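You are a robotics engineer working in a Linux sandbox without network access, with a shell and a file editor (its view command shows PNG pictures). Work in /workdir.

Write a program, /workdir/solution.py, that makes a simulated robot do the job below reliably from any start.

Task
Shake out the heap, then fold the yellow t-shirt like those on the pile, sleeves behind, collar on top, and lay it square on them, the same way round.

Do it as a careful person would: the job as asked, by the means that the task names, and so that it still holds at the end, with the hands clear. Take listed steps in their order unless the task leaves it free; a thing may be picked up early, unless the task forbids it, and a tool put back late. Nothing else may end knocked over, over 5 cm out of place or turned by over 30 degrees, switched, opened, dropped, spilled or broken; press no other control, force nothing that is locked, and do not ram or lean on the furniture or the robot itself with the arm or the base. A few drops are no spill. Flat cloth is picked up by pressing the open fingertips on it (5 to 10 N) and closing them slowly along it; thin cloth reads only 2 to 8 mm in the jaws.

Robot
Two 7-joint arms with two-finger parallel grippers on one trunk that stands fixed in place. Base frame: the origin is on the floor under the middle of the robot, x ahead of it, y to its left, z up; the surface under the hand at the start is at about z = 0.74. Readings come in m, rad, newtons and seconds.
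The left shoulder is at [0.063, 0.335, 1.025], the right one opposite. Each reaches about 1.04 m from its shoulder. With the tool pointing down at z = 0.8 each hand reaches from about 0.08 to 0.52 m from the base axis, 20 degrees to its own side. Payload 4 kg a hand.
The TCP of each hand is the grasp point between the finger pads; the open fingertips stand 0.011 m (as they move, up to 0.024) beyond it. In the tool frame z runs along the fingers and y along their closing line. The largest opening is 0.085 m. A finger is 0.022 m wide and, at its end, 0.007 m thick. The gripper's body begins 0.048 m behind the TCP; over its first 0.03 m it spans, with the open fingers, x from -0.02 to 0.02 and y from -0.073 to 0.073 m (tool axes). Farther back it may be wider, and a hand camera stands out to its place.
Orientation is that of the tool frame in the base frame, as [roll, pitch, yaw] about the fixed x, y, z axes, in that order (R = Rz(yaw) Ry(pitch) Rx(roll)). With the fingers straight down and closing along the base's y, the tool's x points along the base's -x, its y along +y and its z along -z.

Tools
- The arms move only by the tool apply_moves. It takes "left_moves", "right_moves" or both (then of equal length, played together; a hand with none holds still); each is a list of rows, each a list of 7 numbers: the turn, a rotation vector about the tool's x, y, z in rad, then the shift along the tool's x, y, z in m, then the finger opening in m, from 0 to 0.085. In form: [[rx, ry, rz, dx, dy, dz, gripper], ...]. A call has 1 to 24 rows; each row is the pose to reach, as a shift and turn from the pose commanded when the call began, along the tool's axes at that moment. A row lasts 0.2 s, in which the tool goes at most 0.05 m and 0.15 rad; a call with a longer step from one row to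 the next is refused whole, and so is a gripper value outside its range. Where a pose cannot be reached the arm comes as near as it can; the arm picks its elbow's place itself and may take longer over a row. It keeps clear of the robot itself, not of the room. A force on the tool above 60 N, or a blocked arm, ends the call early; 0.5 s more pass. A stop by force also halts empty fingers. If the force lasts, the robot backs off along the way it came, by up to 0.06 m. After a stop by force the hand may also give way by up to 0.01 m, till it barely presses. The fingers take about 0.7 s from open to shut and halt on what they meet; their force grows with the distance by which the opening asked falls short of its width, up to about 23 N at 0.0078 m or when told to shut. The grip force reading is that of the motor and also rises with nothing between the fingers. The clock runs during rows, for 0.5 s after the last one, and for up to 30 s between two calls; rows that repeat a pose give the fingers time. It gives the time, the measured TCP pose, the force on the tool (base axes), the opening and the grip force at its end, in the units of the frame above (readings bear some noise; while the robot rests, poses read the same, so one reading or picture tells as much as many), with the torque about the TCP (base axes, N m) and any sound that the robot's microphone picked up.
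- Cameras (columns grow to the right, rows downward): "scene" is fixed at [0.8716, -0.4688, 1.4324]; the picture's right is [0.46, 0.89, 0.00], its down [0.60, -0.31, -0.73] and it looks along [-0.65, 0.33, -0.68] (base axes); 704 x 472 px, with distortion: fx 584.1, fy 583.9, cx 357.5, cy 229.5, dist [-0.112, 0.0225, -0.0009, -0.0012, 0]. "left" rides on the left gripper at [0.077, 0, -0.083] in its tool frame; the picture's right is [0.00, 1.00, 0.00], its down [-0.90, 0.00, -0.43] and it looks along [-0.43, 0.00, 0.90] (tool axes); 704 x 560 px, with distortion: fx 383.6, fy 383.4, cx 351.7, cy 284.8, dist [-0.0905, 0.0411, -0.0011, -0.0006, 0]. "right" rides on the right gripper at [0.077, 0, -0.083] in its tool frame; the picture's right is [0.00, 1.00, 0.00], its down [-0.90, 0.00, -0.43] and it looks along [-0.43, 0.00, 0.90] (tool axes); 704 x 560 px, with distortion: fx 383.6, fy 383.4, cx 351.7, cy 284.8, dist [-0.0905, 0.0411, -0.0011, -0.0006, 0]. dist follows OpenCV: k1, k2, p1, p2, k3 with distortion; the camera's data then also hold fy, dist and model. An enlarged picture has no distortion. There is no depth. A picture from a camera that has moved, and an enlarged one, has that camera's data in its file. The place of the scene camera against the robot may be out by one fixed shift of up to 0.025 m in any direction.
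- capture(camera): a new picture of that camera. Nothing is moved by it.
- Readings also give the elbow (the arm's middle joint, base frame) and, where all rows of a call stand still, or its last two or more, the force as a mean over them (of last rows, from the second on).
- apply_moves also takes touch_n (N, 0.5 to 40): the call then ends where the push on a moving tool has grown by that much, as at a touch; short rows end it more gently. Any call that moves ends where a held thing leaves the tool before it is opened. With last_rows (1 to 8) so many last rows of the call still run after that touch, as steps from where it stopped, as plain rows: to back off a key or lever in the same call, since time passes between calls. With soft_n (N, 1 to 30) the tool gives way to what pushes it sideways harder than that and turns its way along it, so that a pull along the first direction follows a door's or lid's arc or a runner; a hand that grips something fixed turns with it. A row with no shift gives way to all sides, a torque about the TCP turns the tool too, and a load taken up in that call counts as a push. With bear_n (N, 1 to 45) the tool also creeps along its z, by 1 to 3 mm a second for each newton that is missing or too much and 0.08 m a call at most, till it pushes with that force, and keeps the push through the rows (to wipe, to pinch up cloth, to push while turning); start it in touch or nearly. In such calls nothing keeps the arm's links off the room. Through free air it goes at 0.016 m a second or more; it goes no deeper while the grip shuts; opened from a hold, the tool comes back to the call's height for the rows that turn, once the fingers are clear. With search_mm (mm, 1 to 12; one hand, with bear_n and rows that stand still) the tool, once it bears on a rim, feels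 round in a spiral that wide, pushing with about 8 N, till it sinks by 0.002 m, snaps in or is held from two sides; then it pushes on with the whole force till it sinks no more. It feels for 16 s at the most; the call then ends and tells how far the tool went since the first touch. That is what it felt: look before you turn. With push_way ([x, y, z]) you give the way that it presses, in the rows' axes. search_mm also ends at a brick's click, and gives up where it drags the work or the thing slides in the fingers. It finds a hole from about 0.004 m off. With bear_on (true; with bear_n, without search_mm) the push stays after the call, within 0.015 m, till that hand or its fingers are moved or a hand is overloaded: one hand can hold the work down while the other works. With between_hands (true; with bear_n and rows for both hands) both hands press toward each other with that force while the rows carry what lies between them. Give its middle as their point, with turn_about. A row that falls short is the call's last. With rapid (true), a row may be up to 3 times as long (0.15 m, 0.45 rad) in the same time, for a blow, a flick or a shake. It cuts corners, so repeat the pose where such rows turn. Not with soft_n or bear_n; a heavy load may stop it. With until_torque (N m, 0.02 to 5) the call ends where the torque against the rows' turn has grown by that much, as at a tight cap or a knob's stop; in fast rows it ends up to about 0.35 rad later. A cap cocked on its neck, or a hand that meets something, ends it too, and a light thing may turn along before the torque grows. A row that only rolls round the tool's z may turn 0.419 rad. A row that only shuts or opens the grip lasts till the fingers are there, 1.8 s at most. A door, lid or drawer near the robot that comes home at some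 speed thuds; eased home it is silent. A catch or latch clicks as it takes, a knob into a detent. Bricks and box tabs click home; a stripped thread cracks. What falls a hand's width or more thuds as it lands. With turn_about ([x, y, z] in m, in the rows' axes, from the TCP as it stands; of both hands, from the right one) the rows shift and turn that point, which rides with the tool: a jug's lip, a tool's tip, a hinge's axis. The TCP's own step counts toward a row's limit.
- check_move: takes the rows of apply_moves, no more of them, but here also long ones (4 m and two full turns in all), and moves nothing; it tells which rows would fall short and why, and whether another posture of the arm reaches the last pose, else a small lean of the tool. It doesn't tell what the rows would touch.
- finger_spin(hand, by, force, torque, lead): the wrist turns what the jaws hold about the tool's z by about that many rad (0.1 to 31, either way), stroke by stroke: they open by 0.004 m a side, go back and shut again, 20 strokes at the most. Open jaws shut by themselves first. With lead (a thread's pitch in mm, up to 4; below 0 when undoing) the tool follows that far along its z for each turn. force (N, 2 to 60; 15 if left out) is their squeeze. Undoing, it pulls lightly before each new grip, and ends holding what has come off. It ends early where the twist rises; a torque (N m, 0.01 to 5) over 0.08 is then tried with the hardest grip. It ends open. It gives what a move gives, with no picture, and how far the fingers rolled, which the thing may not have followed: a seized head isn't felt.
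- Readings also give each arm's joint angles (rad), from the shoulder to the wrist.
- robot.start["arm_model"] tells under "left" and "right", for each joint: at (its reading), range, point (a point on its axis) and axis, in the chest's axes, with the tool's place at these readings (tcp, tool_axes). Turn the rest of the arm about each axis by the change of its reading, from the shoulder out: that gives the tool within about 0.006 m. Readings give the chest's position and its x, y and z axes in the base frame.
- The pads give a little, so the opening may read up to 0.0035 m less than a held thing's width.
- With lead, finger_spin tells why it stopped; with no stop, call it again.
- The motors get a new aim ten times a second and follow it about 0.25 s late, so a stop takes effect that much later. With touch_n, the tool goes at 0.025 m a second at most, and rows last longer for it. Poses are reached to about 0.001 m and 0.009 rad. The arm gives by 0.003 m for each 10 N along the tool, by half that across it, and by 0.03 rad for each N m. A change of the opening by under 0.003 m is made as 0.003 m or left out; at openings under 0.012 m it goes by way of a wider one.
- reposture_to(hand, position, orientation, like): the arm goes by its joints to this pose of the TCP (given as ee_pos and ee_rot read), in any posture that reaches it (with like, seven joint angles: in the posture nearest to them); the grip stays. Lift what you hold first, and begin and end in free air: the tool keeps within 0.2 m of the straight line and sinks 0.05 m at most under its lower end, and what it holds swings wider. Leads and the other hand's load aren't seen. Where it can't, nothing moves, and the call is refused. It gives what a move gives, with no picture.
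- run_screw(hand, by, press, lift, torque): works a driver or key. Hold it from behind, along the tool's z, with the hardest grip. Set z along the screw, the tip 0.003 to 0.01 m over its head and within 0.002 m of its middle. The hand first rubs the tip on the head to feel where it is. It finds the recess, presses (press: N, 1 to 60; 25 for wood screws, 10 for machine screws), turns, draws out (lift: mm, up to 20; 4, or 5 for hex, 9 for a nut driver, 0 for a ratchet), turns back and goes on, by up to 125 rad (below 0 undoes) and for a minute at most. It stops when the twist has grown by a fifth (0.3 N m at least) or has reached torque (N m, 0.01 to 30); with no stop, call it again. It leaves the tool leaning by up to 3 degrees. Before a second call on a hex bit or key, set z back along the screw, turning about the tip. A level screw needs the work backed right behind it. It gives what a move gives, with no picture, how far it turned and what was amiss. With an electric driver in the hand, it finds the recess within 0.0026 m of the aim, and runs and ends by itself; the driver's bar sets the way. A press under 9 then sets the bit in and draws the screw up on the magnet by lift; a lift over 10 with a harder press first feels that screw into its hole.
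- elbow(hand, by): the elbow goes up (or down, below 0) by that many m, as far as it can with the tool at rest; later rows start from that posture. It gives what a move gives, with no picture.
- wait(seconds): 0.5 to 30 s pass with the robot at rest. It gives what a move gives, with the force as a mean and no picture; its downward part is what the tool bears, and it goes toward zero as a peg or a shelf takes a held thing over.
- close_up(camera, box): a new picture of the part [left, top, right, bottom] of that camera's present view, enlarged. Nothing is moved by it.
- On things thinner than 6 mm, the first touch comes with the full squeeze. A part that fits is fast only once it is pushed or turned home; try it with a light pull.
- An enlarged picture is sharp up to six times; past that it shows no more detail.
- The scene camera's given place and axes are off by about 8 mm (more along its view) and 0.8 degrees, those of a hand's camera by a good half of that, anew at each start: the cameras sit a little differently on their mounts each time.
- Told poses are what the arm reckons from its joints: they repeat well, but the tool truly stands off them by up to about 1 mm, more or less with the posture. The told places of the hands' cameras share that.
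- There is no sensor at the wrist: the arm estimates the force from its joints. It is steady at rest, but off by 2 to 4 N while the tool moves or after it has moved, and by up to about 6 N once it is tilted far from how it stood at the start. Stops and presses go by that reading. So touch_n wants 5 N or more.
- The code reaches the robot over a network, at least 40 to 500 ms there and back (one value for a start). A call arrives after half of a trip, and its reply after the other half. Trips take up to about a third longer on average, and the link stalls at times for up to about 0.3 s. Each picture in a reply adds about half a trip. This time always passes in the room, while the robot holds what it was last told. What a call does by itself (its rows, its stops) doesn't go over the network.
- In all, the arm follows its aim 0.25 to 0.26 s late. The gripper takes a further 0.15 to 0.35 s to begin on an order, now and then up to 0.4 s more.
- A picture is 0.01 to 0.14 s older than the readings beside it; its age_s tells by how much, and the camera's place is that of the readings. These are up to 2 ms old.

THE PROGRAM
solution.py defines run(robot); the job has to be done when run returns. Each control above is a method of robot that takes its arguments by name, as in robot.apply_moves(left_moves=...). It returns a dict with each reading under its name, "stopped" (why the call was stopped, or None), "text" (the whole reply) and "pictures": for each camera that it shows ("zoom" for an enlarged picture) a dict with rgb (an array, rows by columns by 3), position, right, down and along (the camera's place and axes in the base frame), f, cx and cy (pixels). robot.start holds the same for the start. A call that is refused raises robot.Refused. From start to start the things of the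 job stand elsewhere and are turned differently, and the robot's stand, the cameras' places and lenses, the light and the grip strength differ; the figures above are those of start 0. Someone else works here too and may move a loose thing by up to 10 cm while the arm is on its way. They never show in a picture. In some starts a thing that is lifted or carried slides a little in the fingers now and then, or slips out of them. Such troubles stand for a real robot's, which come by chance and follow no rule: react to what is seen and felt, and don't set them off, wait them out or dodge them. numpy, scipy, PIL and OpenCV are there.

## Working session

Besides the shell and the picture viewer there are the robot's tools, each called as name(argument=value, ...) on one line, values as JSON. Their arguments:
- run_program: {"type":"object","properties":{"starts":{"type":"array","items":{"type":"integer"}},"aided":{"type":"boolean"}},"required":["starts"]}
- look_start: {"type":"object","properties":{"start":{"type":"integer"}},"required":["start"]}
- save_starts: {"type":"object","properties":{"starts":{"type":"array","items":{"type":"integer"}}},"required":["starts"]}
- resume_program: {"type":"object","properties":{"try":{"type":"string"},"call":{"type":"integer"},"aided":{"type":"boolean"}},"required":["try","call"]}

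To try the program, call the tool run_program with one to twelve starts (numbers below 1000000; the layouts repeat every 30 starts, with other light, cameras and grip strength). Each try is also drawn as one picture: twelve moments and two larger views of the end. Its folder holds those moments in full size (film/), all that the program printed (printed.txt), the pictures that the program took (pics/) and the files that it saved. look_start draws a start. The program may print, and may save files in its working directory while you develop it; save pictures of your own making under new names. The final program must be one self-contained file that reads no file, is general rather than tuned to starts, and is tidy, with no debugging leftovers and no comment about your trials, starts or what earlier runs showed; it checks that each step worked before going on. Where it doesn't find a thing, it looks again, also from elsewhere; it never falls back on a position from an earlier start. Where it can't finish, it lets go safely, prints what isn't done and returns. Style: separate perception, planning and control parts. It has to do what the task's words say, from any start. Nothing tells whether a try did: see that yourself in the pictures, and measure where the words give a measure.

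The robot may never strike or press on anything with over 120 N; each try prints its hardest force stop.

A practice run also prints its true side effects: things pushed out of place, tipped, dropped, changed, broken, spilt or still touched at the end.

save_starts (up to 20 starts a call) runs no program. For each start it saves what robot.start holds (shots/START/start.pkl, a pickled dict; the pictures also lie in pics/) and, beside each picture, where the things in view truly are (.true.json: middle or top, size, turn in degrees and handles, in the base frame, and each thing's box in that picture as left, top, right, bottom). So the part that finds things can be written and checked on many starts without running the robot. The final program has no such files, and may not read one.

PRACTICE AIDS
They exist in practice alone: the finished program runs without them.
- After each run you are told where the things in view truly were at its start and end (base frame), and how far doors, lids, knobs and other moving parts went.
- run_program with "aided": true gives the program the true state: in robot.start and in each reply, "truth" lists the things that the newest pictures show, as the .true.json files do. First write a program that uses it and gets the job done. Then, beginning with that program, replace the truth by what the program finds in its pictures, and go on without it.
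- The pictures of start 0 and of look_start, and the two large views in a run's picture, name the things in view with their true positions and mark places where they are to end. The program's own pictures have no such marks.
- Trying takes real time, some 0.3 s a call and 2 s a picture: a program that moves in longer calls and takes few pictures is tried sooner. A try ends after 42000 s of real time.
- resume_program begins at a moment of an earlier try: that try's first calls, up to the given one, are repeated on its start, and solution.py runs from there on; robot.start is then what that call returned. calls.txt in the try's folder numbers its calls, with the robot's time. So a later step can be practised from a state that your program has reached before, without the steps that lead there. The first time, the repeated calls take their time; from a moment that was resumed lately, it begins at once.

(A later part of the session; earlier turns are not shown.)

```bash
cd /workdir && cat src/00_head.py src/10_camera.py src/15_things.py
```

```text
import itertools
from functools import partial

import cv2
import numpy as np
from scipy.optimize import least_squares
from scipy.spatial import cKDTree
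from scipy.spatial.transform import Rotation

HANDS = ("left", "right")
SIDE = {"left": 1.0, "right": -1.0}
OPEN = 0.085
rad = np.radians


def unit(v):
    v = np.asarray(v, float)
    return v / (np.linalg.norm(v, axis=-1, keepdims=True) + 1e-12)


def way(angle):
    return np.array([np.cos(angle), np.sin(angle)])


def angle_of(v):
    return np.arctan2(v[..., 1], v[..., 0])


def wrap(angle):
    return (angle + np.pi) % (2 * np.pi) - np.pi


def normal(v):
    """v turned a quarter turn anticlockwise."""
    return np.array([-v[1], v[0]])


def dist(a, b):
    return np.linalg.norm(np.asarray(a, float) - b, axis=-1)


def turn_between(a, b, axis):
    return np.arctan2((np.cross(a, b) * axis).sum(-1), (a * b).sum(-1))


# ---------------------------------------------------------------- perception


class Camera:
    """One picture with the geometry of its camera, set right by `mount`: turn, shift and focal gain."""

    def __init__(self, pic, mount=np.zeros(7)):
        told = np.column_stack([pic["right"], pic["down"], pic["along"]])
        self.rgb = np.asarray(pic["rgb"])
        self.place = pic["position"] + told @ mount[3:6]
        self.axes = told @ Rotation.from_rotvec(mount[:3]).as_matrix()
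        self.focal = np.array([pic["f"], pic.get("fy", pic["f"])]) * (1 + mount[6])
        self.centre = np.array([pic["cx"], pic["cy"]], float)
        self.lens = np.asarray(pic.get("dist", np.zeros(5)), float)

    def project(self, points):
        q = (np.asarray(points, float) - self.place) @ self.axes
        x, y = np.moveaxis(q[..., :2] / np.maximum(q[..., 2:], 1e-3), -1, 0)
        k1, k2, p1, p2, k3 = self.lens
        r2 = np.minimum(x * x + y * y, 4.0)
        gain = 1 + r2 * (k1 + r2 * (k2 + r2 * k3))
        bent = [x * gain + 2 * p1 * x * y + p2 * (r2 + 2 * x * x),
                y * gain + 2 * p2 * x * y + p1 * (r2 + 2 * y * y)]
        return np.stack(bent, -1) * self.focal + self.centre

    def rays(self, pixels):
        bent = (np.asarray(pixels, float) - self.centre) / self.focal
        flat = cv2.undistortPoints(bent.reshape(-1, 1, 2), np.eye(3), self.lens).reshape(-1, 2)
        return unit(np.column_stack([flat, np.ones(len(flat))]) @ self.axes.T)


def fit_mount(pictures):
    """How a hand camera sits off its told place, from pictures of one still scene at several poses."""
    sift = cv2.SIFT_create(1500, contrastThreshold=0.012)
    features = [sift.detectAndCompute(cv2.cvtColor(pic["rgb"], cv2.COLOR_RGB2GRAY), None) for pic in pictures]
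    spread = np.array([0.008, 0.008, 0.008, 0.005, 0.005, 0.007, 0.005])

    def ray_gaps(mount, first, second, pixels):
        one, two = Camera(pictures[first], mount), Camera(pictures[second], mount)
        a, b, base = one.rays(pixels[:, 0]), two.rays(pixels[:, 1]), unit(two.place - one.place)
        across_a, across_b = np.cross(base, a), np.cross(base, b)
        return one.focal[0] * (across_a * b).sum(1) / np.hypot(dist(across_a, 0), dist(across_b, 0))

    pairs = []
    for first, second in itertools.combinations(range(len(pictures)), 2):
        (spots_a, codes_a), (spots_b, codes_b) = features[first], features[second]
        if min(len(spots_a), len(spots_b)) < 10:
            continue
        pixels = [(spots_a[best.queryIdx].pt, spots_b[best.trainIdx].pt)
                  for best, other in cv2.BFMatcher().knnMatch(codes_a, codes_b, k=2)
                  if best.distance < 0.75 * other.distance]
        if pixels:
            pairs.append((first, second, np.array(pixels)))

    mount = np.zeros(7)
    for width in (6.0, 2.0, 0.7):
        def residuals(scaled):
            gaps = [ray_gaps(scaled * spread, *pair) / width for pair in pairs]
            return np.concatenate([g / np.sqrt(1 + g * g) for g in gaps] + [scaled])

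        mount = least_squares(residuals, mount / spread).x * spread
    return mount


class TopView:
    """A picture redrawn as a map of a level plane: rows run along x, columns along y."""

    ORIGIN = np.array([0.15, -0.90])
    SIZE = np.array([0.95, 1.25])
    CELL = 0.0015

    def __init__(self, camera, z):
        rows, cols = (self.SIZE / self.CELL).astype(int)
        self.xy = self.ORIGIN + self.CELL * np.moveaxis(np.mgrid[:rows, :cols], 0, -1)
        uv = camera.project(np.dstack([self.xy, np.full((rows, cols), z)])).astype(np.float32)
        self.rgb = cv2.remap(camera.rgb, uv, None, cv2.INTER_LINEAR)
        self.seen = ((uv > 1) & (uv < np.array(camera.rgb.shape[1::-1]) - 2)).all(-1)
        red, green, blue = np.moveaxis(np.log(cv2.GaussianBlur(np.float32(self.rgb), (0, 0), 0.8) + 6), -1, 0)
        lit = self.seen & (green > np.log(35))
        self.warmth = np.where(lit, red - blue, 0)
        self.warm, self.blue = self.warmth > 0.25, self.warmth < -0.25
        self.yellowness = np.where(self.warm, 2 * green - red - blue, 0)

    def yellow(self):
        """What is clearly more yellow than the wood, which fills most of the view."""
        return self.yellowness > (np.median(self.yellowness[self.warm]) + 0.22 if self.warm.any() else np.inf)

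    def inside(self, outline):
        cells = np.int32(np.round((outline - self.ORIGIN) / self.CELL))[:, ::-1]
        return cv2.fillPoly(np.zeros(self.seen.shape, np.uint8), [cells.copy()], 1) > 0

    def area(self, mask):
        return mask.sum() * self.CELL ** 2

    def largest(self, mask):
        """Outline, in base x, y, of the largest patch of a mask; None if there is none."""
        mask = cv2.morphologyEx(np.uint8(mask), cv2.MORPH_OPEN, np.ones((3, 3)))
        mask = cv2.morphologyEx(mask, cv2.MORPH_CLOSE, np.ones((5, 5)))
        outlines, _ = cv2.findContours(mask, cv2.RETR_EXTERNAL, cv2.CHAIN_APPROX_NONE)
        best = max(outlines, key=cv2.contourArea, default=None)
        if best is None or cv2.contourArea(best) * self.CELL ** 2 < 0.004:
            return None
        return self.ORIGIN + self.CELL * best[:, 0, ::-1]

    def shows_whole(self, outline):
        return self.seen[cv2.dilate(np.uint8(self.inside(outline)), np.ones((7, 7))) > 0].all()


class Frame:
    """A shirt's own axes on the table: v runs towards the collar, u across."""

    def __init__(self, origin, angle):
        self.origin = np.asarray(origin, float)
        self.angle = angle
        self.v = way(angle)
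        self.u = -normal(self.v)

    def to_table(self, uv):
        return self.origin + np.asarray(uv, float) @ [self.u, self.v]

    def to_own(self, xy):
        return (np.asarray(xy, float) - self.origin) @ np.transpose([self.u, self.v])


class Box(Frame):
    """The rectangle round a folded shirt, with its origin in the middle."""

    def __init__(self, outline, angle):
        super().__init__((0, 0), angle)
        own = self.to_own(outline)
        self.origin = self.to_table((own.min(0) + own.max(0)) / 2)
        self.size = np.ptp(own, axis=0)
        self.width, self.length = self.size
        self.outline = outline

    def beyond(self, xy):
        """How far points lie outside the rectangle; below zero inside it."""
        return (np.abs(self.to_own(xy)) - self.size / 2).max(-1)


def edge_angle(outline, near=0.0):
    """The direction, within an eighth of a turn of `near`, that an outline's edges follow or cross."""
    chords = angle_of(np.roll(outline, -20, 0) - np.roll(outline, 20, 0))
    angle = np.angle(np.exp(4j * chords).sum()) / 4
    for _ in range(3):
        off = wrap(4 * (chords - angle)) / 4
        angle += np.average(off, weights=np.exp(-(off / rad(8)) ** 2) + 1e-9)
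    return near + wrap(4 * (angle - near)) / 4


def find_pile(view):
    """The top shirt of the pile. Its collar is at the end that fills its rectangle less."""
    outline = view.largest(view.blue & (view.xy[..., 1] < 0))
    if outline is None or np.ptp(outline, axis=0).min() < 0.12:
        return None
    boxes = [Box(outline, edge_angle(outline) + k * np.pi / 2) for k in range(4)]

    def hollow(box):
        u, v = box.to_own(outline).T
        return box.length / 2 - v[(v > 0) & (np.abs(u) < 0.42 * box.width)].mean()

    return max((box for box in boxes if box.length >= box.width), key=hollow)


def find_table_corner(view, inner):
    """x of the table's near edge and y of its left edge: where the wood ends, going out from a point on it."""
    row, col = ((inner - view.ORIGIN) / view.CELL).astype(int)
    brightness = np.log(view.rgb[..., 0] + 6.0)

    def reach(strip):
        drop = np.convolve(np.percentile(strip, 75, axis=1), np.repeat([-0.2, 0.2], 5), "valid")
        first = np.argmax(drop > 0.14)
        return view.CELL * (first + drop[first:first + 10].argmax() + 5)

    return inner + [-reach(brightness[row::-1, col - 100:col + 130]), reach(brightness[row - 100:row + 150, col:].T)]


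def find_bare_spot(view, corner):
    """A spot on the near left part of the table that is far from the shirt."""
    free = cv2.distanceTransform(np.uint8(cv2.blur(np.float32(view.yellow()), (7, 7)) < 0.5), cv2.DIST_L2, 3)
    free[dist(view.xy, corner + [0.25, -0.25]) > 0.15] = -1
    return view.xy.reshape(-1, 2)[free.argmax()]


class Table:
    """The free part of the table: its height, its near left corner and the pile that bounds it on the right."""

    def __init__(self, z, corner, pile, pile_height):
        self.z, self.pile, self.pile_height = z, pile, pile_height
        self.near, self.left = corner

    def free_width(self):
        return self.left - self.pile.outline[:, 1].max()

    def level_under(self, points):
        """Height of the one surface, table or pile, that lies under all these points; None at an edge."""
        beyond = self.pile.beyond(points)
        if beyond.max() < -0.012:
            return self.pile_height
        on_table = points[:, 0].min() > self.near and points[:, 1].max() < self.left
        return 0.0 if on_table and beyond.min() > 0.025 else None


class Cloth:
    """The shirt as one view shows it. The print on its chest tells which side is up."""

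    def __init__(self, view, outline):
        mask = view.inside(outline)
        self.view, self.outline = view, outline
        self.corners = cv2.approxPolyDP(cv2.convexHull(np.float32(outline)), 0.006, True)[:, 0].astype(float)
        self.spans = sorted(itertools.combinations(self.corners, 2), key=lambda pair: -dist(*pair))
        self.area = view.area(mask)
        self.heaped, self.open = self.area < 0.045, self.area > 0.108
        self.middle = view.xy[mask].mean(0)
        self.shows_print = view.area(mask & view.blue) > 2e-4


def find_cloth(view, pile):
    outline = view.largest(view.yellow())
    if outline is None:
        return None
    patch = view.inside(outline)
    hull = view.inside(cv2.convexHull(np.float32(outline))[:, 0])
    chest_print = cv2.dilate(np.uint8(view.blue & (pile.beyond(view.xy) > 0.03)), np.ones((5, 5))) > 0
    return Cloth(view, view.largest(patch | hull & chest_print))


class Pattern:
    """The outline that the shirt should have at some stage, in its own frame, whose origin is mid-hem."""

    FLAT_SIDE = np.array([(0, 0), (0.162, 0), (0.162, 0.262), (0.205, 0.258), (0.243, 0.342), (0.145, 0.395),
                          (0.055, 0.423), (0.042, 0.434), (0, 0.424)])
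    HALF_WIDTH, HALF_SPAN, LENGTH, SHOULDER_LINE = 0.162, 0.243, 0.434, 0.412

    def __init__(self, plus_side=FLAT_SIDE, minus_side=FLAT_SIDE):
        corners = np.vstack([plus_side, np.multiply(minus_side, [-1, 1])[::-1]])
        run = np.r_[0, np.cumsum(dist(corners[1:], corners[:-1]))]
        self.points = np.column_stack([np.interp(np.arange(0, run[-1], 0.004), run, c) for c in corners.T])
        on_sleeve = np.clip((np.abs(self.points) - [0.12, 0.2]).min(1) / 0.05, 0, 1)
        on_collar = (self.points[:, 1] > 0.39) * (plus_side is self.FLAT_SIDE)
        self.allowed = 0.026 + 0.034 * on_sleeve - 0.01 * on_collar

    @classmethod
    def folded_side(cls, crease):
        return np.vstack([(0, 0), crease, cls.FLAT_SIDE[-3:]])

    def fit(self, outline, angle):
        """The frame, near the given angle, that best lays the pattern on an outline, and the misfit (1: passable)."""
        outline = outline[::2]
        frame = Frame(outline.mean(0) - Frame((0, 0), angle).to_table(self.points.mean(0)), angle)
        on_pattern, on_outline = cKDTree(self.points), cKDTree(outline)
        for softness in np.geomspace(2.0, 0.3, 20):
            placed = frame.to_table(self.points)
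            index = np.r_[np.arange(len(placed)), on_pattern.query(frame.to_own(outline))[1]]
            seen = np.vstack([outline[on_outline.query(placed)[1]], outline])
            misfit = dist(placed[index], seen) / self.allowed[index]
            weights = self.allowed[index] ** -2 / (1 + (misfit / softness) ** 2)
            own, seen = self.points[index] @ [1, 1j], seen @ [1, 1j]
            own_middle, seen_middle = np.average(own, weights=weights), np.average(seen, weights=weights)
            turn = np.angle((weights * (seen - seen_middle) * np.conj(own - own_middle)).sum())
            origin = seen_middle - own_middle * np.exp(1j * turn)
            frame = Frame((origin.real, origin.imag), turn + np.pi / 2)
        return frame, np.percentile(misfit, 99)


class Chord(Frame):
    """The line between two corners of the shirt, with its origin in the middle; v points into the cloth."""

    def __init__(self, first, second, inner):
        across = normal(second - first)
        super().__init__((first + second) / 2, angle_of(across * np.sign(across @ (inner - first))))
        self.width = dist(first, second)


def find_hem(cloth):
    """The hem, if it lies straight with both corners out and the body's sides run square from them."""
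    tree = cKDTree(cloth.outline)
    steps = np.linspace(0, 1, 16)[:, None]

    def stray(start, end):
        return np.sqrt(np.mean(tree.query(start + steps * (end - start))[0] ** 2))

    def misfit(hem):
        ends = hem.to_table([[hem.width / 2, 0], [-hem.width / 2, 0]])
        sides = [min(stray(end, end + 0.17 * way(hem.angle + a)) + 0.012 * abs(a) for a in rad(np.arange(-24, 25, 3)))
                 for end in ends]
        return stray(*ends) + np.mean(sides) + 0.15 * abs(hem.width - 2 * Pattern.HALF_WIDTH)

    hems = [Chord(a, b, cloth.middle) for a, b in cloth.spans if 0.26 < dist(a, b) < 0.37]
    best = min(hems, key=misfit, default=None)
    LOG("hem", best and misfit(best), cloth.area)
    return best if best and cloth.area > 0.075 and misfit(best) < (0.021 if cloth.open else 0.015) else None


def is_folded(cloth, box, pile):
    """Whether the shirt fills a rectangle of about the pile's size, chest up."""
    return cloth.shows_print and cloth.area > 0.8 * box.size.prod() and np.abs(box.size - pile.size).max() < TUNE["size"]


def lies_square(cloth, pile):
    """Whether the shirt's edges follow those of the pile, and the pile is still where it was."""
    own = pile.to_own(cloth.outline)
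    overhangs = np.array([own.max(0), -own.min(0)]) - pile.size / 2
    astray = cloth.view.area(cloth.view.blue & (pile.beyond(cloth.view.xy) > 0.025))
    LOG("FINAL", overhangs, np.ptp(own, axis=0), astray)
    return np.abs(overhangs).max() < TUNE["final"] and np.abs(overhangs.sum(0)).max() < TUNE["final"] and astray < 3e-4
```

```bash
cd /workdir && cat src/30_arms.py src/40_moves.py
```

```text
# ---------------------------------------------------------------- planning

SHOULDER = {hand: np.array([0.06, 0.33 * SIDE[hand], 1.025]) for hand in HANDS}
UPPER_ARM, FOREARM, HAND_LENGTH = 0.421, 0.314, 0.309
FULL_REACH = 1.056
FOLDING_ANGLE = rad(-92)
UP = np.array([0, 0, 1.0, 0, 0, 0])
TUNE = dict(hem=0.003, top=0.0165, skew=0.003, length=0.023, rise=0.7, lead=0.95, size=0.05, final=0.2, attempts=3, drag=0.04, haste=0.044, pause=4, moves=15, prof=(0.3, 0.68, 0.25))


def pose(point, heading, lean=(0.0, 0.0)):
    """A hand pose: TCP, the lean of the fingers from straight down, the side its camera is on."""
    return np.array([*point, *lean, heading], float)


def tool_axes(q):
    q = np.asarray(q, float)
    lean = dist(q[..., 3:5], 0)[..., None]
    z = np.concatenate([q[..., 3:5] * np.sinc(lean / np.pi), -np.cos(lean)], -1)
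    level = np.stack([np.cos(q[..., 5]), np.sin(q[..., 5]), 0 * q[..., 5]], -1)
    x = level - (z - [0, 0, 1]) * (level * z).sum(-1, keepdims=True) / (1 + np.cos(lean))
    return np.stack([x, np.cross(z, x), z], -1)


def fingertip_reach(opening):
    """How far the fingertips stand beyond the TCP at this opening."""
    return np.sqrt(0.0571 ** 2 - (opening / 2 - 0.005) ** 2) - 0.0329


def drawn_back(q, back, up):
    """Poses moved back along their fingers, and up."""
    return q + np.concatenate([-back * tool_axes(q)[..., 2], 0 * q[..., 3:]], -1) + up * UP


class ArmShape:
    """The arm, elbow up, at an array of poses: balls that cover it and the strain on its joints."""

    HAND_BALLS = np.array([[0, 0, 0, 0.025], [0, 0.045, -0.06, 0.028], [0, -0.045, -0.06, 0.028],
                           [0.077, 0, -0.095, 0.032], [0.055, 0, -0.17, 0.04], [0, 0, -0.11, 0.05],
                           [0, 0, -0.16, 0.05], [0, 0, -0.21, 0.05], [0, 0, -0.26, 0.055],
                           [0, 0, -HAND_LENGTH, 0.06]])
    LINK = np.linspace(0.2, 1, 5)[:, None]
    RADII = np.r_[HAND_BALLS[:, 3], 0.055 + 0.03 * LINK[:, 0], 0.06 + 0.025 * LINK[:, 0]]

    def __init__(self, hand, poses):
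        axes, shoulder = tool_axes(poses), SHOULDER[hand]
        wrist = poses[..., :3] - HAND_LENGTH * axes[..., 2]
        span = dist(wrist, shoulder)
        out = unit(wrist - shoulder)
        up = unit([0, 0, 1] - out * out[..., 2:])
        held = np.clip(span, 0.15, UPPER_ARM + FOREARM - 0.002)[..., None]
        along = (held ** 2 + UPPER_ARM ** 2 - FOREARM ** 2) / (2 * held)
        elbow = shoulder + along * out + np.sqrt(UPPER_ARM ** 2 - along ** 2) * up
        upper, fore, level = unit(elbow - shoulder), unit(wrist - elbow), np.cross(up, out)
        hinge = unit(np.cross(fore, axes[..., 2]))
        twist = angle_of(out) - poses[..., 5]
        twist += wrap(turn_between(-hinge, axes[..., 1], axes[..., 2]) - twist)
        joints = [-SIDE[hand] * angle_of(out), turn_between(UP[:3], upper, level), 0 * span,
                  turn_between(upper, fore, level), SIDE[hand] * turn_between(level, hinge, fore),
                  turn_between(fore, axes[..., 2], hinge), SIDE[hand] * twist]
        self.joints = np.stack(joints, -1)
        self.strain = np.maximum(0, np.concatenate(
            [10 * (span - 0.715), rad(10) - joints[1], joints[3] - rad(135), np.abs(joints[4]) - rad(130),
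             joints[5] - rad(108), 0.6 * (rad(15) - joints[5]), np.abs(twist) - rad(150)], -1))
        links = [end[..., None, :] + self.LINK * (elbow - end)[..., None, :] for end in (wrist, shoulder)]
        on_hand = poses[..., None, :3] + self.HAND_BALLS[:, :3] @ axes.swapaxes(-1, -2)
        self.balls = np.concatenate([on_hand, *links], -2)

    def crowding(self, other):
        """By how much the two arms come closer than they should."""
        a, b = self.balls, other.balls.swapaxes(-1, -2)
        squares = (a * a).sum(-1, keepdims=True) + (b * b).sum(-2, keepdims=True) - 2 * a @ b
        gaps = np.sqrt(np.abs(squares)) - self.RADII[:, None] - self.RADII
        return np.linalg.norm(np.maximum(0, 0.038 - gaps), axis=(-1, -2))


class Grip:
    """A pinch that takes up `tab` of the cloth at a point of its edge, closing along the angle `inward`.

    With a `tilt` the fingers point into the cloth, so that the outer one scoops along the table.
    """

    MARGIN = 0.008

    def __init__(self, edge, inward, tab=0.024, tilt=rad(6), slack=rad(15)):
        self.inward, self.tilt, self.slack = inward, tilt, slack
        self.gap = tab + self.MARGIN
        self.held = edge + tab * way(inward)
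        self.fingertips = np.array([self.held, self.held - self.gap * way(inward)])


class Track:
    """A grip and the way it then takes the cloth, which at first lies from it towards the angle `body`.

    A stop is x, y, height, the cloth's turn about the vertical and its pitch: 0 lying, pi / 2 hanging,
    pi turned over. The hand spins and leans along with the cloth, and ends with the given `tilt`.
    """

    def __init__(self, grip, body, stops, tilt=rad(30)):
        self.grip = grip
        stops = np.vstack([[*grip.held, 0, 0, 0], stops])
        self.points, turn, pitch = stops[:, :3], stops[:, 3], stops[:, 4]
        skew = wrap(grip.inward - body)
        self.spins = turn - 2 * skew * pitch / np.pi
        pointing = np.cos(skew) * np.cos(pitch) * way(body + turn) + np.sin(skew) * normal(way(body + turn))
        self.leans = (np.linspace(grip.tilt, tilt, len(stops)) * pointing).T


class Plan:
    """Poses that follow the hands' tracks with as little extra lean and spin as reach and clearance allow."""

    def __init__(self, tracks, table_z):
        self.tracks, self.table_z = tracks, table_z
        self.shape = (len(tracks), len(tracks["right"].points), 3)
        fits = [(self.fit(headings, upright), headings) for upright in (False, True)
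                for headings in itertools.product(*map(self.headings, tracks))]
        fit, headings = min(fits, key=lambda item: item[0].cost)
        poses = self.build(fit.x[None], headings)
        self.poses = {hand: q[0] for hand, q in poses.items()}
        self.cost, self.fault = fit.cost, self.faults(poses).max()
        self.onward = unit(np.diff(tracks["right"].points[:, :2], axis=0)[-1])

    def fit(self, headings, upright):
        """Searches from the tracks' own leans or from upright hands, with soft limits first."""
        extras = np.zeros(self.shape)
        for k, track in enumerate(self.tracks.values()):
            closing = way(track.grip.inward + track.spins)
            extras[k, :, :2] -= upright * np.sum(track.leans.T * [closing, normal(closing)], 1).T
        for stiffness in (2.0, 12.0):
            def slopes(x):
                values = self.residuals(x + 1e-4 * np.eye(len(x) + 1, len(x)), headings, stiffness)
                return (values[:-1] - values[-1]).T / 1e-4

            fit = least_squares(lambda x: self.residuals(x[None], headings, stiffness)[0], extras.ravel(), slopes,
                                max_nfev=30, ftol=1e-3)
            extras = fit.x
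        return fit

    def headings(self, hand):
        """The headings, half a turn apart, with which a hand can make its pinch."""
        track = self.tracks[hand]
        outward = angle_of(track.points[:, :2] - SHOULDER[hand][:2]) - track.spins
        middle = (outward.min() + outward.max()) / 2
        offs = sorted((wrap(track.grip.inward + s * np.pi / 2 - middle) for s in (1, -1)), key=abs)
        return middle + np.array(offs if abs(offs[1]) + np.ptp(outward) / 2 < rad(165) else offs[:1])

    def build(self, extras, headings):
        """Poses for a batch of extras: per hand and stop, lean along and across the closing line, and spin."""
        poses = {}
        for k, (hand, track) in enumerate(self.tracks.items()):
            along, across, spin = np.moveaxis(extras.reshape(-1, *self.shape)[:, k], -1, 0)
            closing = way(track.grip.inward + track.spins + spin)
            q = np.zeros(spin.shape + (6,))
            q[..., 3:5] = track.leans + np.moveaxis(along * closing + across * normal(closing), 0, -1)
            q[..., 5] = headings[k] + track.spins + spin
            q[..., :3] = track.points + [0, 0, self.table_z] - fingertip_reach(0) * tool_axes(q)[..., 2]
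            poses[hand] = q
        return poses

    @staticmethod
    def faults(poses):
        shapes = [ArmShape(hand, np.hstack([q, (q[:, 1:] + q[:, :-1]) / 2, drawn_back(q[:, -1:], 0.06, 0.04)]))
                  for hand, q in poses.items()]
        found = [shape.strain for shape in shapes]
        found += [np.maximum(0, dist(q[:, [0, -1], 3:5], 0) - rad([38, 50])) for q in poses.values()]
        if len(shapes) == 2:
            found.append(10 * shapes[0].crowding(shapes[1]))
        return np.hstack(found)

    def residuals(self, extras, headings, stiffness):
        terms = [stiffness * self.faults(self.build(extras, headings)), 0.25 * extras]
        for k, track in enumerate(self.tracks.values()):
            extra = extras.reshape(-1, *self.shape)[:, k]
            terms += [extra[:, 0] * [1.2, 2.5, 0.3 / track.grip.slack], 4 * np.minimum(extra[:, 0, :1], 0),
                      extra[:, -1] * [0.5, 0.6, 0.8], 0.6 * np.diff(extra, axis=1).reshape(len(extra), -1)]
        return np.hstack(terms)


class Move:
    """One handling of the shirt: up to the stop numbered `top`, a shake there, and down, at two `paces` a row."""

    FAULT_LIMIT = 0.135

    def __init__(self, tracks, top, paces=(0.044, 0.04), shake=0.0):
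        self.tracks, self.top, self.paces, self.shake = tracks, top, paces, shake

    def plan(self, table):
        """The easiest way for the hands to share the tracks; None if they can't make this move."""
        if any(table.level_under(track.grip.fingertips) is None for track in self.tracks):
            return None
        orders = itertools.permutations(HANDS) if len(self.tracks) == 2 else [("right",)]
        plans = [Plan(dict(zip(hands, self.tracks)), table.z) for hands in orders]
        LOG("plans", *[np.array([p.cost, p.fault]) for p in plans])
        return min((plan for plan in plans if plan.fault < self.FAULT_LIMIT), key=lambda plan: plan.cost, default=None)


def tip_grip(cloth, tip):
    nearby = cloth.outline[dist(cloth.outline, tip) < 0.045].mean(0)
    inward = angle_of(unit(nearby - tip) + 0.5 * unit(cloth.middle - tip))
    return Grip(tip, inward, 0.042 if cloth.heaped else 0.028, slack=rad(40))


def corner_grip(outline, outward, tab, tilt):
    reach = outline @ outward
    corner = outline[reach > reach.max() - 0.004].mean(0)
    return Grip(corner + outward * (reach.max() - corner @ outward), angle_of(-outward), tab, tilt)


def trail_line(table):
    return np.array([table.near, table.left]) + [[0.56, -0.48], [0.09, -0.11]]


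def trail(grip, table):
    """Shakes the shirt from one hand and draws it out along the table, so that its lowest tip lies apart."""
    start, end = trail_line(table)
    descent = [[*(start + share * (end - start)), height, 0, 0]
               for share, height in ((0, 0.55), (0.33, 0.31), (0.7, 0.12), (1, 0.02))]
    return Move([Track(grip, grip.inward, [[*grip.held, 0.25, 0, 0], *descent], tilt=0)], 2, shake=0.08)


def trails(cloth, table, trailed):
    """Trails by each tip, the likeliest to be a sleeve or a corner of the hem first, and lastly by the middle."""
    def merit(tip):
        if trailed:
            return dist(tip, trail_line(table)[1])
        return dist(tip, cloth.middle) + (0 if cloth.heaped else tip[0])

    for tip in sorted(cloth.corners, key=merit, reverse=True):
        yield trail(tip_grip(cloth, tip), table)
    yield trail(Grip(cloth.middle - [0, 0.016], np.pi / 2, 0.04, tilt=0), table)


def lay(grips, body, flip, width, end, heading, hang, drag, shake, prof=(0.3, 0.68, 0.25)):
    """Hangs the shirt from both hands and lays it down behind them as they go along `heading` to `end`."""
    middle = (grips[0].held + grips[1].held) / 2
    turn = wrap(heading - body - (0 if flip else np.pi))
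    start = end - (hang + drag) * way(heading)
    tracks = []
    for grip in grips:
        aside = [way(angle_of(grip.held - middle) + share * turn) * width / 2 for share in (0.5, 1)]
        stops = [[*(grip.held + 0.03 * way(body)), 0.1, 0, 1.0],
                 [*((middle + start) / 2 + aside[0]), 0.95 * hang, turn / 2, np.pi / 2]]
        for share, height, laid in ((0, hang + 0.05, 0), (prof[0], 0.65 * hang, 0.2), (prof[1], prof[2] * hang, 0.5), (1, 0.008, 1)):
            pitch = np.pi / 2 * (1 + (laid if flip else -laid))
            stops.append([*(start + share * (end - start) + aside[1]), height, turn, pitch])
        tracks.append(Track(grip, body, stops))
    return Move(tracks, 3, (0.04, 0.04), shake)


def spread(grips, body, hang, table):
    """Shakes the shirt from both hands and lays it towards the robot, whichever side up comes easier."""
    end = np.array([table.near + 0.09, table.left - min(table.free_width() / 2, 0.28)])
    return lay(grips, body, np.cos(body) < 0, dist(grips[0].held, grips[1].held), end, np.pi, hang, 0.08, 0.06)


def tip_spreads(cloth, table):
    for a, b in cloth.spans[:3]:
        across = normal(b - a) * np.sign(normal(b - a)[0])
        yield spread([tip_grip(cloth, a), tip_grip(cloth, b)], angle_of(across), 0.30, table)


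def shoulder_spreads(cloth, table):
    """Spreads by the shoulders, for a shirt that was spread by a sleeve and the opposite corner of its hem.

    The other sleeve is then the tip that lies farthest out, and the shoulders lie between the two.
    """
    ends = [max(cloth.corners, key=lambda corner: corner @ [-0.6, side]) for side in (1, -1)]
    sleeves = max(itertools.product(ends, cloth.corners), key=lambda pair: dist(*pair) + pair[1][0])
    chord = Chord(*(ends if cloth.open else sleeves), cloth.middle)
    u, v = chord.to_own(cloth.outline).T
    for half in (min(0.145, 0.42 * chord.width), 0.22 * chord.width):
        edges = [chord.to_table([at, v[np.abs(u - at) < 0.004].min()]) for at in (half, -half)]
        yield spread([Grip(edge, chord.angle, 0.028) for edge in edges], chord.angle, 0.38, table)


def hem_lays(hem, face_up, table, shake):
    """Lays the shirt face down across the folding place or, where that is too far a turn, half way to it."""
    grips = [Grip(hem.to_table([side * (hem.width / 2 - 0.014), 0]), hem.angle, 0.022) for side in (1, -1)]
    heading = FOLDING_ANGLE + np.pi
    if abs(wrap(heading - hem.angle - (0 if face_up else np.pi))) < rad(125):
        margin = np.clip((table.free_width() - Pattern.LENGTH) / 2, 0.015, 0.048)
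        end = np.array([table.near + Pattern.HALF_SPAN + 0.03, table.left - margin - 0.022])
        yield lay(grips, hem.angle, face_up, min(hem.width - 0.01, 0.29), end, heading, 0.39, TUNE["drag"], shake, TUNE["prof"])
    yield spread(grips, hem.angle, 0.39, table)


def fold(grips, crease_point, over, land, rise):
    """Takes the grips in an arc across a crease, in the direction `over`, to their mirror places."""
    tracks = []
    for grip in grips:
        radius = (crease_point - grip.held) @ over
        stops = [[*(grip.held + over * radius * (1 - np.cos(a))), rise * radius * np.sin(a) + land * a / np.pi, 0, a]
                 for a in np.linspace(0, np.pi, 7)[1:]]
        tracks.append(Track(grip, angle_of(over), stops))
    return Move(tracks, 3, (0.035, 0.035))


def side_crease(pile, side):
    """The ends of a side's crease. They lie inside the pile's width, since the shoulders widen when carried."""
    return np.array([(pile.width / 2 - TUNE["hem"], 0), (pile.width / 2 - TUNE["top"] + TUNE["skew"] * side, Pattern.SHOULDER_LINE)])


def side_fold(cloth, frame, pile, side):
    """Folds one side over the back, by the hem's corner and the sleeve."""
    u, v = (frame.to_own(cloth.outline) * [side, 1]).T
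    sleeve_v = v[np.abs(u - min(0.18, u.max() - 0.02)) < 0.003].max() - 0.035
    sleeve_u = u[np.abs(v - sleeve_v) < 0.003].max() - 0.003
    edges = frame.to_table(np.multiply([(u[(v > 0.015) & (v < 0.04)].max(), 0.02), (sleeve_u, sleeve_v)], [side, 1]))
    LOG("edges", sleeve_u, sleeve_v)
    crease = frame.to_table(side_crease(pile, side) * [side, 1])
    over = side * normal(unit(crease[1] - crease[0]))
    grips = [Grip(edges[0], angle_of(over)), Grip(edges[1], angle_of(over), np.clip(sleeve_u - 0.185, 0.024, 0.05))]
    return fold(grips, crease[0], over, 0.014, 0.85)


def cross_fold(cloth, frame, pile):
    """Folds the collar's half over the hem's, by the shoulders."""
    grips = [corner_grip(cloth.outline, unit(frame.v + side * frame.u), 0.03, rad(15)) for side in (1, -1)]
    crease = frame.to_own(cloth.outline)[:, 1].max() - pile.length - TUNE["length"]
    return fold(grips, frame.to_table([0, crease]), -frame.v, 0.025, TUNE["rise"])


def carry(box, table):
    """Lifts the folded shirt by its creased end, sets its collar's end on the pile's and lowers the rest."""
    pile, top = table.pile, table.pile_height
    turn = wrap(pile.angle - box.angle)
    grips = [corner_grip(box.outline, unit(side * box.u - box.v), 0.035, rad(20)) for side in (1, -1)]
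    held = box.to_own([grip.held for grip in grips])
    hang = box.length / 2 - held[:, 1].mean()
    midway = Frame((box.to_table([0, 0.6 * hang]) + pile.to_table([0, hang])) / 2, box.angle + turn / 2)

    leads = np.linspace(TUNE["lead"] * hang, 0.5 * hang, 40)
    farthest = [dist(np.c_[pile.to_table(held + [0, lead]), [table.z + top + hang] * 2], SHOULDER["left"]).min()
                for lead in leads]
    lead = leads[np.argmax(np.less(farthest, FULL_REACH))]
    shift = min(0.0, lead - 0.87 * hang + 0.005)
    LOG("carry", held, hang, lead, shift, farthest[0])
    course = [(box, 0.15 * hang, 0.5 * hang, 0, 0.7), (box, 0.6 * hang, hang + 0.03, 0, np.pi / 2),
              (midway, 0, top + hang + 0.05, turn / 2, np.pi / 2), (pile, lead, top + hang + 0.045, turn, np.pi / 2),
              (pile, min(lead, 0.87 * hang), top + hang - 0.012, turn, np.pi / 2),
              (pile, 0.45 * hang + shift, top + 0.6 * hang, turn, 1.0),
              (pile, 0.12 * hang + shift, top + 0.28 * hang, turn, 0.5), (pile, shift, top + 0.013, turn, 0)]
    return Move([Track(grip, box.angle, [[*frame.to_table(own + [0, ahead]), *rest] for frame, ahead, *rest in course])
                 for grip, own in zip(grips, held)], 4, (TUNE["haste"], 0.044))
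```

```bash
cd /workdir && cat src/50_motion.py src/55_hands.py src/60_job.py
```

```text
# ---------------------------------------------------------------- control


class Arms:
    """Moves the hands through absolute poses. A state is a pose followed by the finger opening."""

    def __init__(self, robot):
        self.robot = robot
        self.reading = robot.start
        self.state = {}
        for hand in HANDS:
            outward = angle_of(self.position(hand) - SHOULDER[hand])
            heading = outward - SIDE[hand] * self.reading[hand + "_joint angles"][6]
            self.state[hand] = np.r_[self.measured(hand, heading), min(self.opening(hand), OPEN)]

    def position(self, hand):
        return np.array(self.reading[hand + "_ee_pos"], float)

    def rotation(self, hand):
        return Rotation.from_euler("xyz", self.reading[hand + "_ee_rot"]).as_matrix()

    def opening(self, hand):
        return self.reading[hand + "_gripper_width"]

    def push(self, hand):
        """How hard something pushes the hand up."""
        return self.reading[hand + "_ft_force"][2]

    def tension(self):
        """How hard something pulls the hands towards each other."""
        between = unit(self.position("right") - self.position("left"))
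        return min(between @ self.reading["left_ft_force"], -between @ self.reading["right_ft_force"])

    def measured(self, hand, near_heading):
        axes = self.rotation(hand)
        lean = unit(axes[:2, 2]) * np.arccos(np.clip(-axes[2, 2], -1, 1))
        heading = angle_of(Rotation.from_rotvec([-lean[1], lean[0], 0]).apply(axes[:, 0]))
        return pose(self.position(hand), near_heading + wrap(heading - near_heading), lean)

    def rows(self, legs, step, turn):
        """Cuts legs into rows of states. A leg maps hands to poses or states and may give grip, rows and step."""
        now = {hand: self.state[hand] for hand in HANDS if any(hand in leg for leg in legs)}
        rows = []
        for leg in legs:
            goal = {hand: np.r_[leg.get(hand, state[:6]), leg.get("grip", state[6])][:7] for hand, state in now.items()}
            count = leg.get("rows", 1)
            for hand in now:
                samples = Rotation.from_matrix(tool_axes(np.linspace(now[hand], goal[hand], 9)))
                swing = 8 * (samples[:-1].inv() * samples[1:]).magnitude().max()
                shift = dist(goal[hand][:3], now[hand][:3])
                count = max(count, int(np.ceil(max(shift / leg.get("step", step), swing / turn))))
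            rows += [{hand: now[hand] + (goal[hand] - now[hand]) * (k + 1) / count for hand in now}
                     for k in range(count)]
            now = goal
        return rows

    def move(self, *legs, **options):
        """Plays the legs; returns whether they ran to their end."""
        rows = self.rows(legs, *((0.11, 0.36) if options.get("rapid") else (0.044, 0.13)))
        for first in range(0, len(rows), 24):
            part = rows[first:first + 24]
            moves = {}
            for hand in part[0]:
                origin, axes = self.state[hand][:3], tool_axes(self.state[hand])
                states = np.array([row[hand] for row in part])
                turns = Rotation.from_matrix(axes.T @ tool_axes(states)).as_rotvec()
                moves[hand + "_moves"] = np.column_stack(
                    [turns, (states[:, :3] - origin) @ axes, np.clip(states[:, 6], 0, OPEN)]).tolist()
            self.reading = self.robot.apply_moves(**moves, **options)
            self.state.update(part[-1])
            if self.reading["stopped"] or any(dist(self.position(h), aim[:3]) > 0.012 for h, aim in part[-1].items()):
                for hand, aim in part[-1].items():
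                    self.state[hand] = np.r_[self.measured(hand, aim[5]), aim[6]]
                return False
        return True

    def travel(self, poses):
        """Takes empty hands through free air to their poses, one after the other, and leaves their elbows up."""
        waiting = {hand: q for hand, q in poses.items() if dist(q, self.state[hand][:6]) > 0.02}
        for hand in 2 * list(waiting):
            if hand in waiting and self.reposture(hand, waiting[hand]):
                del waiting[hand]
        return not waiting or self.move(waiting)

    def reposture(self, hand, q):
        try:
            self.reading = self.robot.reposture_to(
                hand=hand, position=q[:3].tolist(), like=ArmShape(hand, q[None]).joints[0].tolist(),
                orientation=Rotation.from_matrix(tool_axes(q)).as_euler("xyz").tolist())
        except self.robot.Refused:
            return False
        self.state[hand] = np.r_[self.measured(hand, q[5]), self.state[hand][6]]
        return not self.reading["stopped"]


class Hands:
    """Feels surfaces, and pinches the cloth, follows a plan with it and lets go."""

    EMPTY = 0.0009
    PRESS, PRESS_FORCE, GIVE = 0.0018, 7.0, 0.0003

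    def __init__(self, arms):
        self.arms = arms
        self.misses = 0

    def feel(self, xy, highest):
        """Height of the surface at a spot; None if the fingers meet nothing."""
        q = pose([*xy, highest + fingertip_reach(0)], 0)
        self.arms.travel({"right": q + 0.08 * UP})
        self.arms.move({"right": q, "grip": 0, "rows": 5})
        touched = not self.arms.move({"right": q - 0.07 * UP, "step": 0.004}, touch_n=8)
        z = self.arms.position("right")[2] - fingertip_reach(0)
        self.arms.move({"right": q + 0.08 * UP})
        return z if touched else None

    def holding(self, hands):
        return all(self.arms.opening(hand) > self.EMPTY for hand in hands)

    def perform(self, move, plan, table):
        """Makes a move; returns whether the shirt stayed in the fingers all the way."""
        poses = plan.poses
        stops = list(range(len(poses["right"])))
        rising, sinking = move.paces
        if not self.pinch(plan, table):
            self.misses += 1
            self.release(poses, np.zeros(2))
            return False
        if TUNE["pause"] == 0 and move.top == 4:
            self.arms.move(*[{**{h: q[k] for h, q in poses.items()}, "step": rising if k <= 4 else sinking} for k in stops[1:]], rapid=True)
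            self.release(poses, plan.onward)
            return True
        lifted = self.follow(poses, stops[1:move.top + 1], rising) and self.shake(poses, move.shake)
        carried = lifted and self.follow(poses, stops[move.top + 1:], sinking)
        if not carried and any(self.holding([hand]) for hand in poses):
            reached = self.nearest(poses, stops)
            rest = stops[reached + 1:] if lifted else stops[:reached][::-1]
            self.follow({hand: q + 0.03 * UP for hand, q in poses.items()}, rest, sinking, watch=False)
        self.misses = 0 if carried else self.misses + 1
        self.release(poses, plan.onward if lifted else np.zeros(2))
        return carried

    def pinch(self, plan, table):
        """Presses the open fingertips on the cloth and shuts them along it; returns whether they hold it."""
        arms = self.arms
        grips = {hand: plan.tracks[hand].grip for hand in sorted(plan.tracks, reverse=True)}
        press = self.PRESS + 0.0006 * min(self.misses, 2)
        level = {hand: table.z + table.level_under(grip.fingertips) - press for hand, grip in grips.items()}

        def placed(hand, share, height=0.0, shut=0.0):
            """The state whose lower fingertip is on the surface when this share of the gap is open."""
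            grip, q = grips[hand], plan.poses[hand][0]
            x, y, z = tool_axes(q).T
            gap = min(grip.gap / dist(y[:2], 0), OPEN)
            inward = y[:2] * np.sign(y[:2] @ way(grip.inward))
            lift = 0.011 * abs(x[2]) + (share * gap / 2 + 0.007) * abs(y[2])
            tips = np.r_[grip.held - inward * gap * (1 + share) / 4, level[hand] + lift]
            hover = height * np.r_[0.25 * unit(SHOULDER[hand][:2] - tips[:2]), 1]
            return np.r_[tips + hover - fingertip_reach(share * gap) * z, q[3:], (share - shut) * gap]

        def all_placed(*where, **how):
            return {hand: placed(hand, *where, **how) for hand in grips}

        if not (arms.travel({hand: placed(hand, 1, 0.09)[:6] for hand in grips})
                and arms.move({**all_placed(1, 0.05), "rows": 3})):
            return False
        idle = {hand: arms.push(hand) for hand in grips}
        if not arms.move({**all_placed(1), "step": 0.005}, touch_n=15):
            for hand in grips:
                if not arms.move({hand: placed(hand, 1), "step": 0.005}, touch_n=12):
                    level[hand] += max(0, arms.position(hand)[2] - placed(hand, 1)[2] - 0.002)
        for hand in grips:
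            level[hand] -= np.clip(self.GIVE * (self.PRESS_FORCE - arms.push(hand) + idle[hand]), 0, 0.002)
        closing = [all_placed(share, shut=shut) for share, shut in ((0.9, 0.1), (0.75, 0.15), (0.55, 0.15), (0.15, 0.15))]
        return arms.move(*closing, {**all_placed(0.1, shut=0.1), "rows": 2}) and self.holding(grips)

    def nearest(self, poses, stops):
        return min(stops, key=lambda k: sum(dist(q[k, :3], self.arms.position(hand)) for hand, q in poses.items()))

    def follow(self, poses, stops, pace, watch=True):
        """Goes through the stops, giving slack where the cloth is taut and passing over what is out of reach."""
        while stops:
            legs = [{**{hand: q[k] for hand, q in poses.items()}, "step": pace} for k in stops]
            if self.arms.move(*legs, rapid=pace > 0.05) or watch and not self.holding(poses):
                break
            if len(poses) == 2 and self.arms.tension() > 8:
                slack = 0.02 * unit(poses["right"][:, :2] - poses["left"][:, :2])
                poses["left"][:, :2] += slack
                poses["right"][:, :2] -= slack
            stops = stops[max(1, stops.index(self.nearest(poses, stops))):]
        return self.holding(poses)

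    def shake(self, hands, depth):
        top = {hand: self.arms.state[hand][:6] for hand in hands}
        dip = {hand: q - depth * UP for hand, q in top.items()}
        if depth:
            self.arms.move(dip, top, dip, top, top, rapid=True)
        return self.holding(hands)

    def release(self, hands, onward):
        """Opens a little and draws the fingers off the cloth, along themselves and onward."""
        opening = 0.028
        opened = {}
        for hand in hands:
            q = self.arms.state[hand][:6]
            opened[hand] = q + (opening / 2 - 0.003) * abs(tool_axes(q)[2, 1]) * UP

        def away(back, up):
            return {hand: drawn_back(q, back, up) + np.r_[0.4 * back * onward, 0, 0, 0, 0] for hand, q in opened.items()}

        if not self.arms.move({**opened, "grip": opening}, {"rows": 2}, {**away(0.03, 0), "rows": 2}, away(0.05, 0.04)):
            for hand, q in opened.items():
                homeward = np.r_[0.04 * unit(SHOULDER[hand][:2] - q[:2]), 0.09, 0, 0, 0]
                self.arms.move({hand: self.arms.state[hand][:6], "grip": opening, "rows": 2}, {hand: q + homeward})


class Eyes:
    """Takes the right hand's camera to where it sees a thing, with the left hand out of the way."""

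    PARKED = pose([0.48, 0.30, 0.98], rad(-20))
    OVERLOOKS = [pose([0.45, -0.13, 1.30], 0, (rad(19), 0)), pose([0.48, -0.50, 1.28], 0, (rad(13), 0)),
                 pose([0.48, -0.30, 1.28], 0, (rad(13), 0)), pose([0.62, -0.25, 1.26], 0, (rad(25), 0))]
    CALIBRATION = [pose([0.48, -0.30, 1.05], rad(-140)), pose([0.50, -0.42, 1.12], rad(-60), (rad(6), 0)),
                   pose([0.47, -0.30, 1.20], 0, (rad(17), 0)), pose([0.52, -0.20, 1.03], rad(100))]
    BETWEEN_FINGERS = [130, 10, 574, 363]

    def __init__(self, robot, arms):
        self.robot, self.arms = robot, arms
        self.mount = np.zeros(7)

    def stand(self, q):
        self.arms.travel({"left": self.PARKED, "right": q})
        self.arms.move({"right": q, "grip": OPEN})

    def calibrate(self):
        pictures = []
        for q in self.CALIBRATION:
            self.stand(q)
            pictures.append(self.robot.capture(camera="right")["pictures"]["right"])
        self.mount = fit_mount(pictures)
        LOG("mount", self.mount)

    def view(self, q, z):
        self.stand(q)
        picture = self.robot.close_up(camera="right", box=self.BETWEEN_FINGERS)["pictures"]["zoom"]
        return TopView(Camera(picture, self.mount), z)

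    def find(self, finder, z, near=None):
        """Looks from one place after another until a view shows the thing whole; else what was seen of it."""
        close = [] if near is None else [pose([near[0] - 0.02, near[1], 1.08], 0, (rad(8), 0))]
        part = None
        for q in close + self.OVERLOOKS:
            view = self.view(q, z)
            thing = finder(view)
            if thing and view.shows_whole(thing.outline):
                return thing
            part = part or thing
        return part


class Setback(Exception):
    """A step did not work; the text tells which."""


class Job:
    """The steps of the job. Each one looks at what the step before it has left."""

    ROUGH_TABLE_Z = 0.74

    def __init__(self, robot):
        arms = Arms(robot)
        self.eyes, self.hands = Eyes(robot, arms), Hands(arms)
        self.table = self.seen = None
        self.moves_left = TUNE["moves"]

    def survey(self):
        """Finds the table and the pile, and feels how high they are."""
        self.eyes.calibrate()
        pile = self.eyes.find(find_pile, self.ROUGH_TABLE_Z + 0.03)
        if pile is None:
            raise Setback("the pile is not in sight")
        overlook = self.eyes.OVERLOOKS[0]
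        view = self.eyes.view(overlook, self.ROUGH_TABLE_Z)
        corner = find_table_corner(view, overlook[:2] + [0.05, 0.03])
        z = self.hands.feel(find_bare_spot(view, corner), self.ROUGH_TABLE_Z + 0.03)
        top = self.hands.feel(pile.origin, self.ROUGH_TABLE_Z + 0.08)
        if z is None or top is None:
            raise Setback("the table or the pile could not be felt")
        self.table = Table(z, corner, pile, top - z)
        LOG("table", z, corner, top, pile.origin, pile.size)

    def look_at_pile(self):
        """Brings the pile's place up to date, unless something hides a part of it."""
        known = self.table.pile
        pile = self.eyes.find(find_pile, self.table.z + self.table.pile_height, known.origin)
        if pile and np.abs(pile.size - known.size).max() < 0.015:
            self.table.pile = pile
        LOG("pile", pile and (pile.origin.round(4), np.degrees(pile.angle).round(1), pile.size.round(4)), pile is self.table.pile)

    def shirt(self, height=0.004, near=None):
        """The shirt as it lies since it was last handled; given a place, as a new look from close by shows it."""
        if self.seen is None or near is not None:
            self.seen = self.eyes.find(partial(find_cloth, pile=self.table.pile), self.table.z + height, near)
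        if self.seen is None:
            raise Setback("the shirt is not in sight")
        return self.seen

    def handle(self, moves):
        """Makes the first of the moves that the hands can make; returns whether they kept hold."""
        self.moves_left -= 1
        if self.moves_left < 0:
            raise Setback("the shirt has been handled too often")
        for move in moves:
            plan = move.plan(self.table)
            if plan:
                self.seen = None
                return self.hands.perform(move, plan, self.table)
        raise Setback("the hands can't get at the shirt as it lies")

    def shake_out(self):
        """Shakes the shirt by one tip, then by two, then by the shoulders, until its hem lies straight."""
        shakes = 0
        for _ in range(5):
            shakes += self.handle(trails(self.shirt(), self.table, trailed=shakes > 0))
            if shakes == 3 or shakes and dist(*self.shirt().spans[0]) > 0.47:
                break
        for spreads in (tip_spreads, shoulder_spreads, shoulder_spreads):
            if not any(self.handle(spreads(self.shirt(), self.table)) for _ in range(2)):
                break
            if find_hem(self.shirt()):
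                return
            if self.shirt().area < 0.07:
                break
        raise Setback("the shirt is not shaken out")

    def lay_flat(self):
        """Lays the shirt by its hem until it lies flat and face down at the folding place."""
        self.look_at_pile()
        for attempt in range(5):
            hem = find_hem(self.shirt())
            if hem is None:
                break
            self.handle(hem_lays(hem, self.shirt().shows_print, self.table, shake=0.06 if attempt else 0))
            if not self.shirt().shows_print and self.frame(Pattern()):
                return
        raise Setback("the shirt does not lie flat and face down")

    def frame(self, pattern):
        """The shirt's frame, if it has this outline and lies the way round that folding needs."""
        frame, misfit = pattern.fit(self.shirt().outline, FOLDING_ANGLE)
        LOG("frame", frame.origin, np.degrees(frame.angle), misfit)
        return frame if misfit < 1 and abs(wrap(frame.angle - FOLDING_ANGLE)) < rad(20) else None

    def fold(self):
        """Folds both sides over the back, then the collar's half over the hem's."""
        pile = self.table.pile
        first, second = (Pattern.folded_side(side_crease(pile, side)) for side in (1, -1))
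        stages = ((Pattern(), partial(side_fold, side=1)), (Pattern(first), partial(side_fold, side=-1)),
                  (Pattern(first, second), cross_fold))
        for _ in range(7):
            frames = ((self.frame(pattern), move) for pattern, move in stages)
            frame, move = next((stage for stage in frames if stage[0]), (None, None))
            if frame is None:
                raise Setback("a fold did not come out straight")
            self.handle([move(self.shirt(), frame, pile)])
            if move is cross_fold and frame.to_own(self.shirt().outline)[:, 1].max() < 0.75 * Pattern.LENGTH:
                return frame
        raise Setback("the cloth keeps slipping out of the fingers")

    def stack(self, frame):
        """Carries the folded shirt on to the pile."""
        for _ in range(3):
            self.look_at_pile()
            shirt = self.shirt(0.012, frame.to_table([0, self.table.pile.length / 2]))
            box = Box(shirt.outline, edge_angle(shirt.outline, frame.angle + np.pi))
            LOG("bundle", box.origin, np.degrees(box.angle), box.size, shirt.area / box.size.prod(), shirt.shows_print)
            if not is_folded(shirt, box, self.table.pile):
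                raise Setback("the shirt is not folded like those on the pile")
            if self.handle([carry(box, self.table)]):
                break
        else:
            raise Setback("the folded shirt keeps slipping out of the fingers")
        if not lies_square(self.shirt(self.table.pile_height + 0.012, self.table.pile.origin), self.table.pile):
            raise Setback("the shirt does not lie square on the pile")

    def attempt(self):
        if self.table is None:
            self.survey()
        self.shake_out()
        self.lay_flat()
        self.stack(self.fold())


def run(robot):
    job = Job(robot)
    for attempt in range(TUNE["attempts"]):
        try:
            job.attempt()
        except Setback as setback:
            trouble = setback
            LOG("SETBACK", setback)
            print(f"Setback: {setback}.")
        else:
            print("The shirt lies folded on the pile.")
            return
    print(f"Not done: {trouble}.")
```

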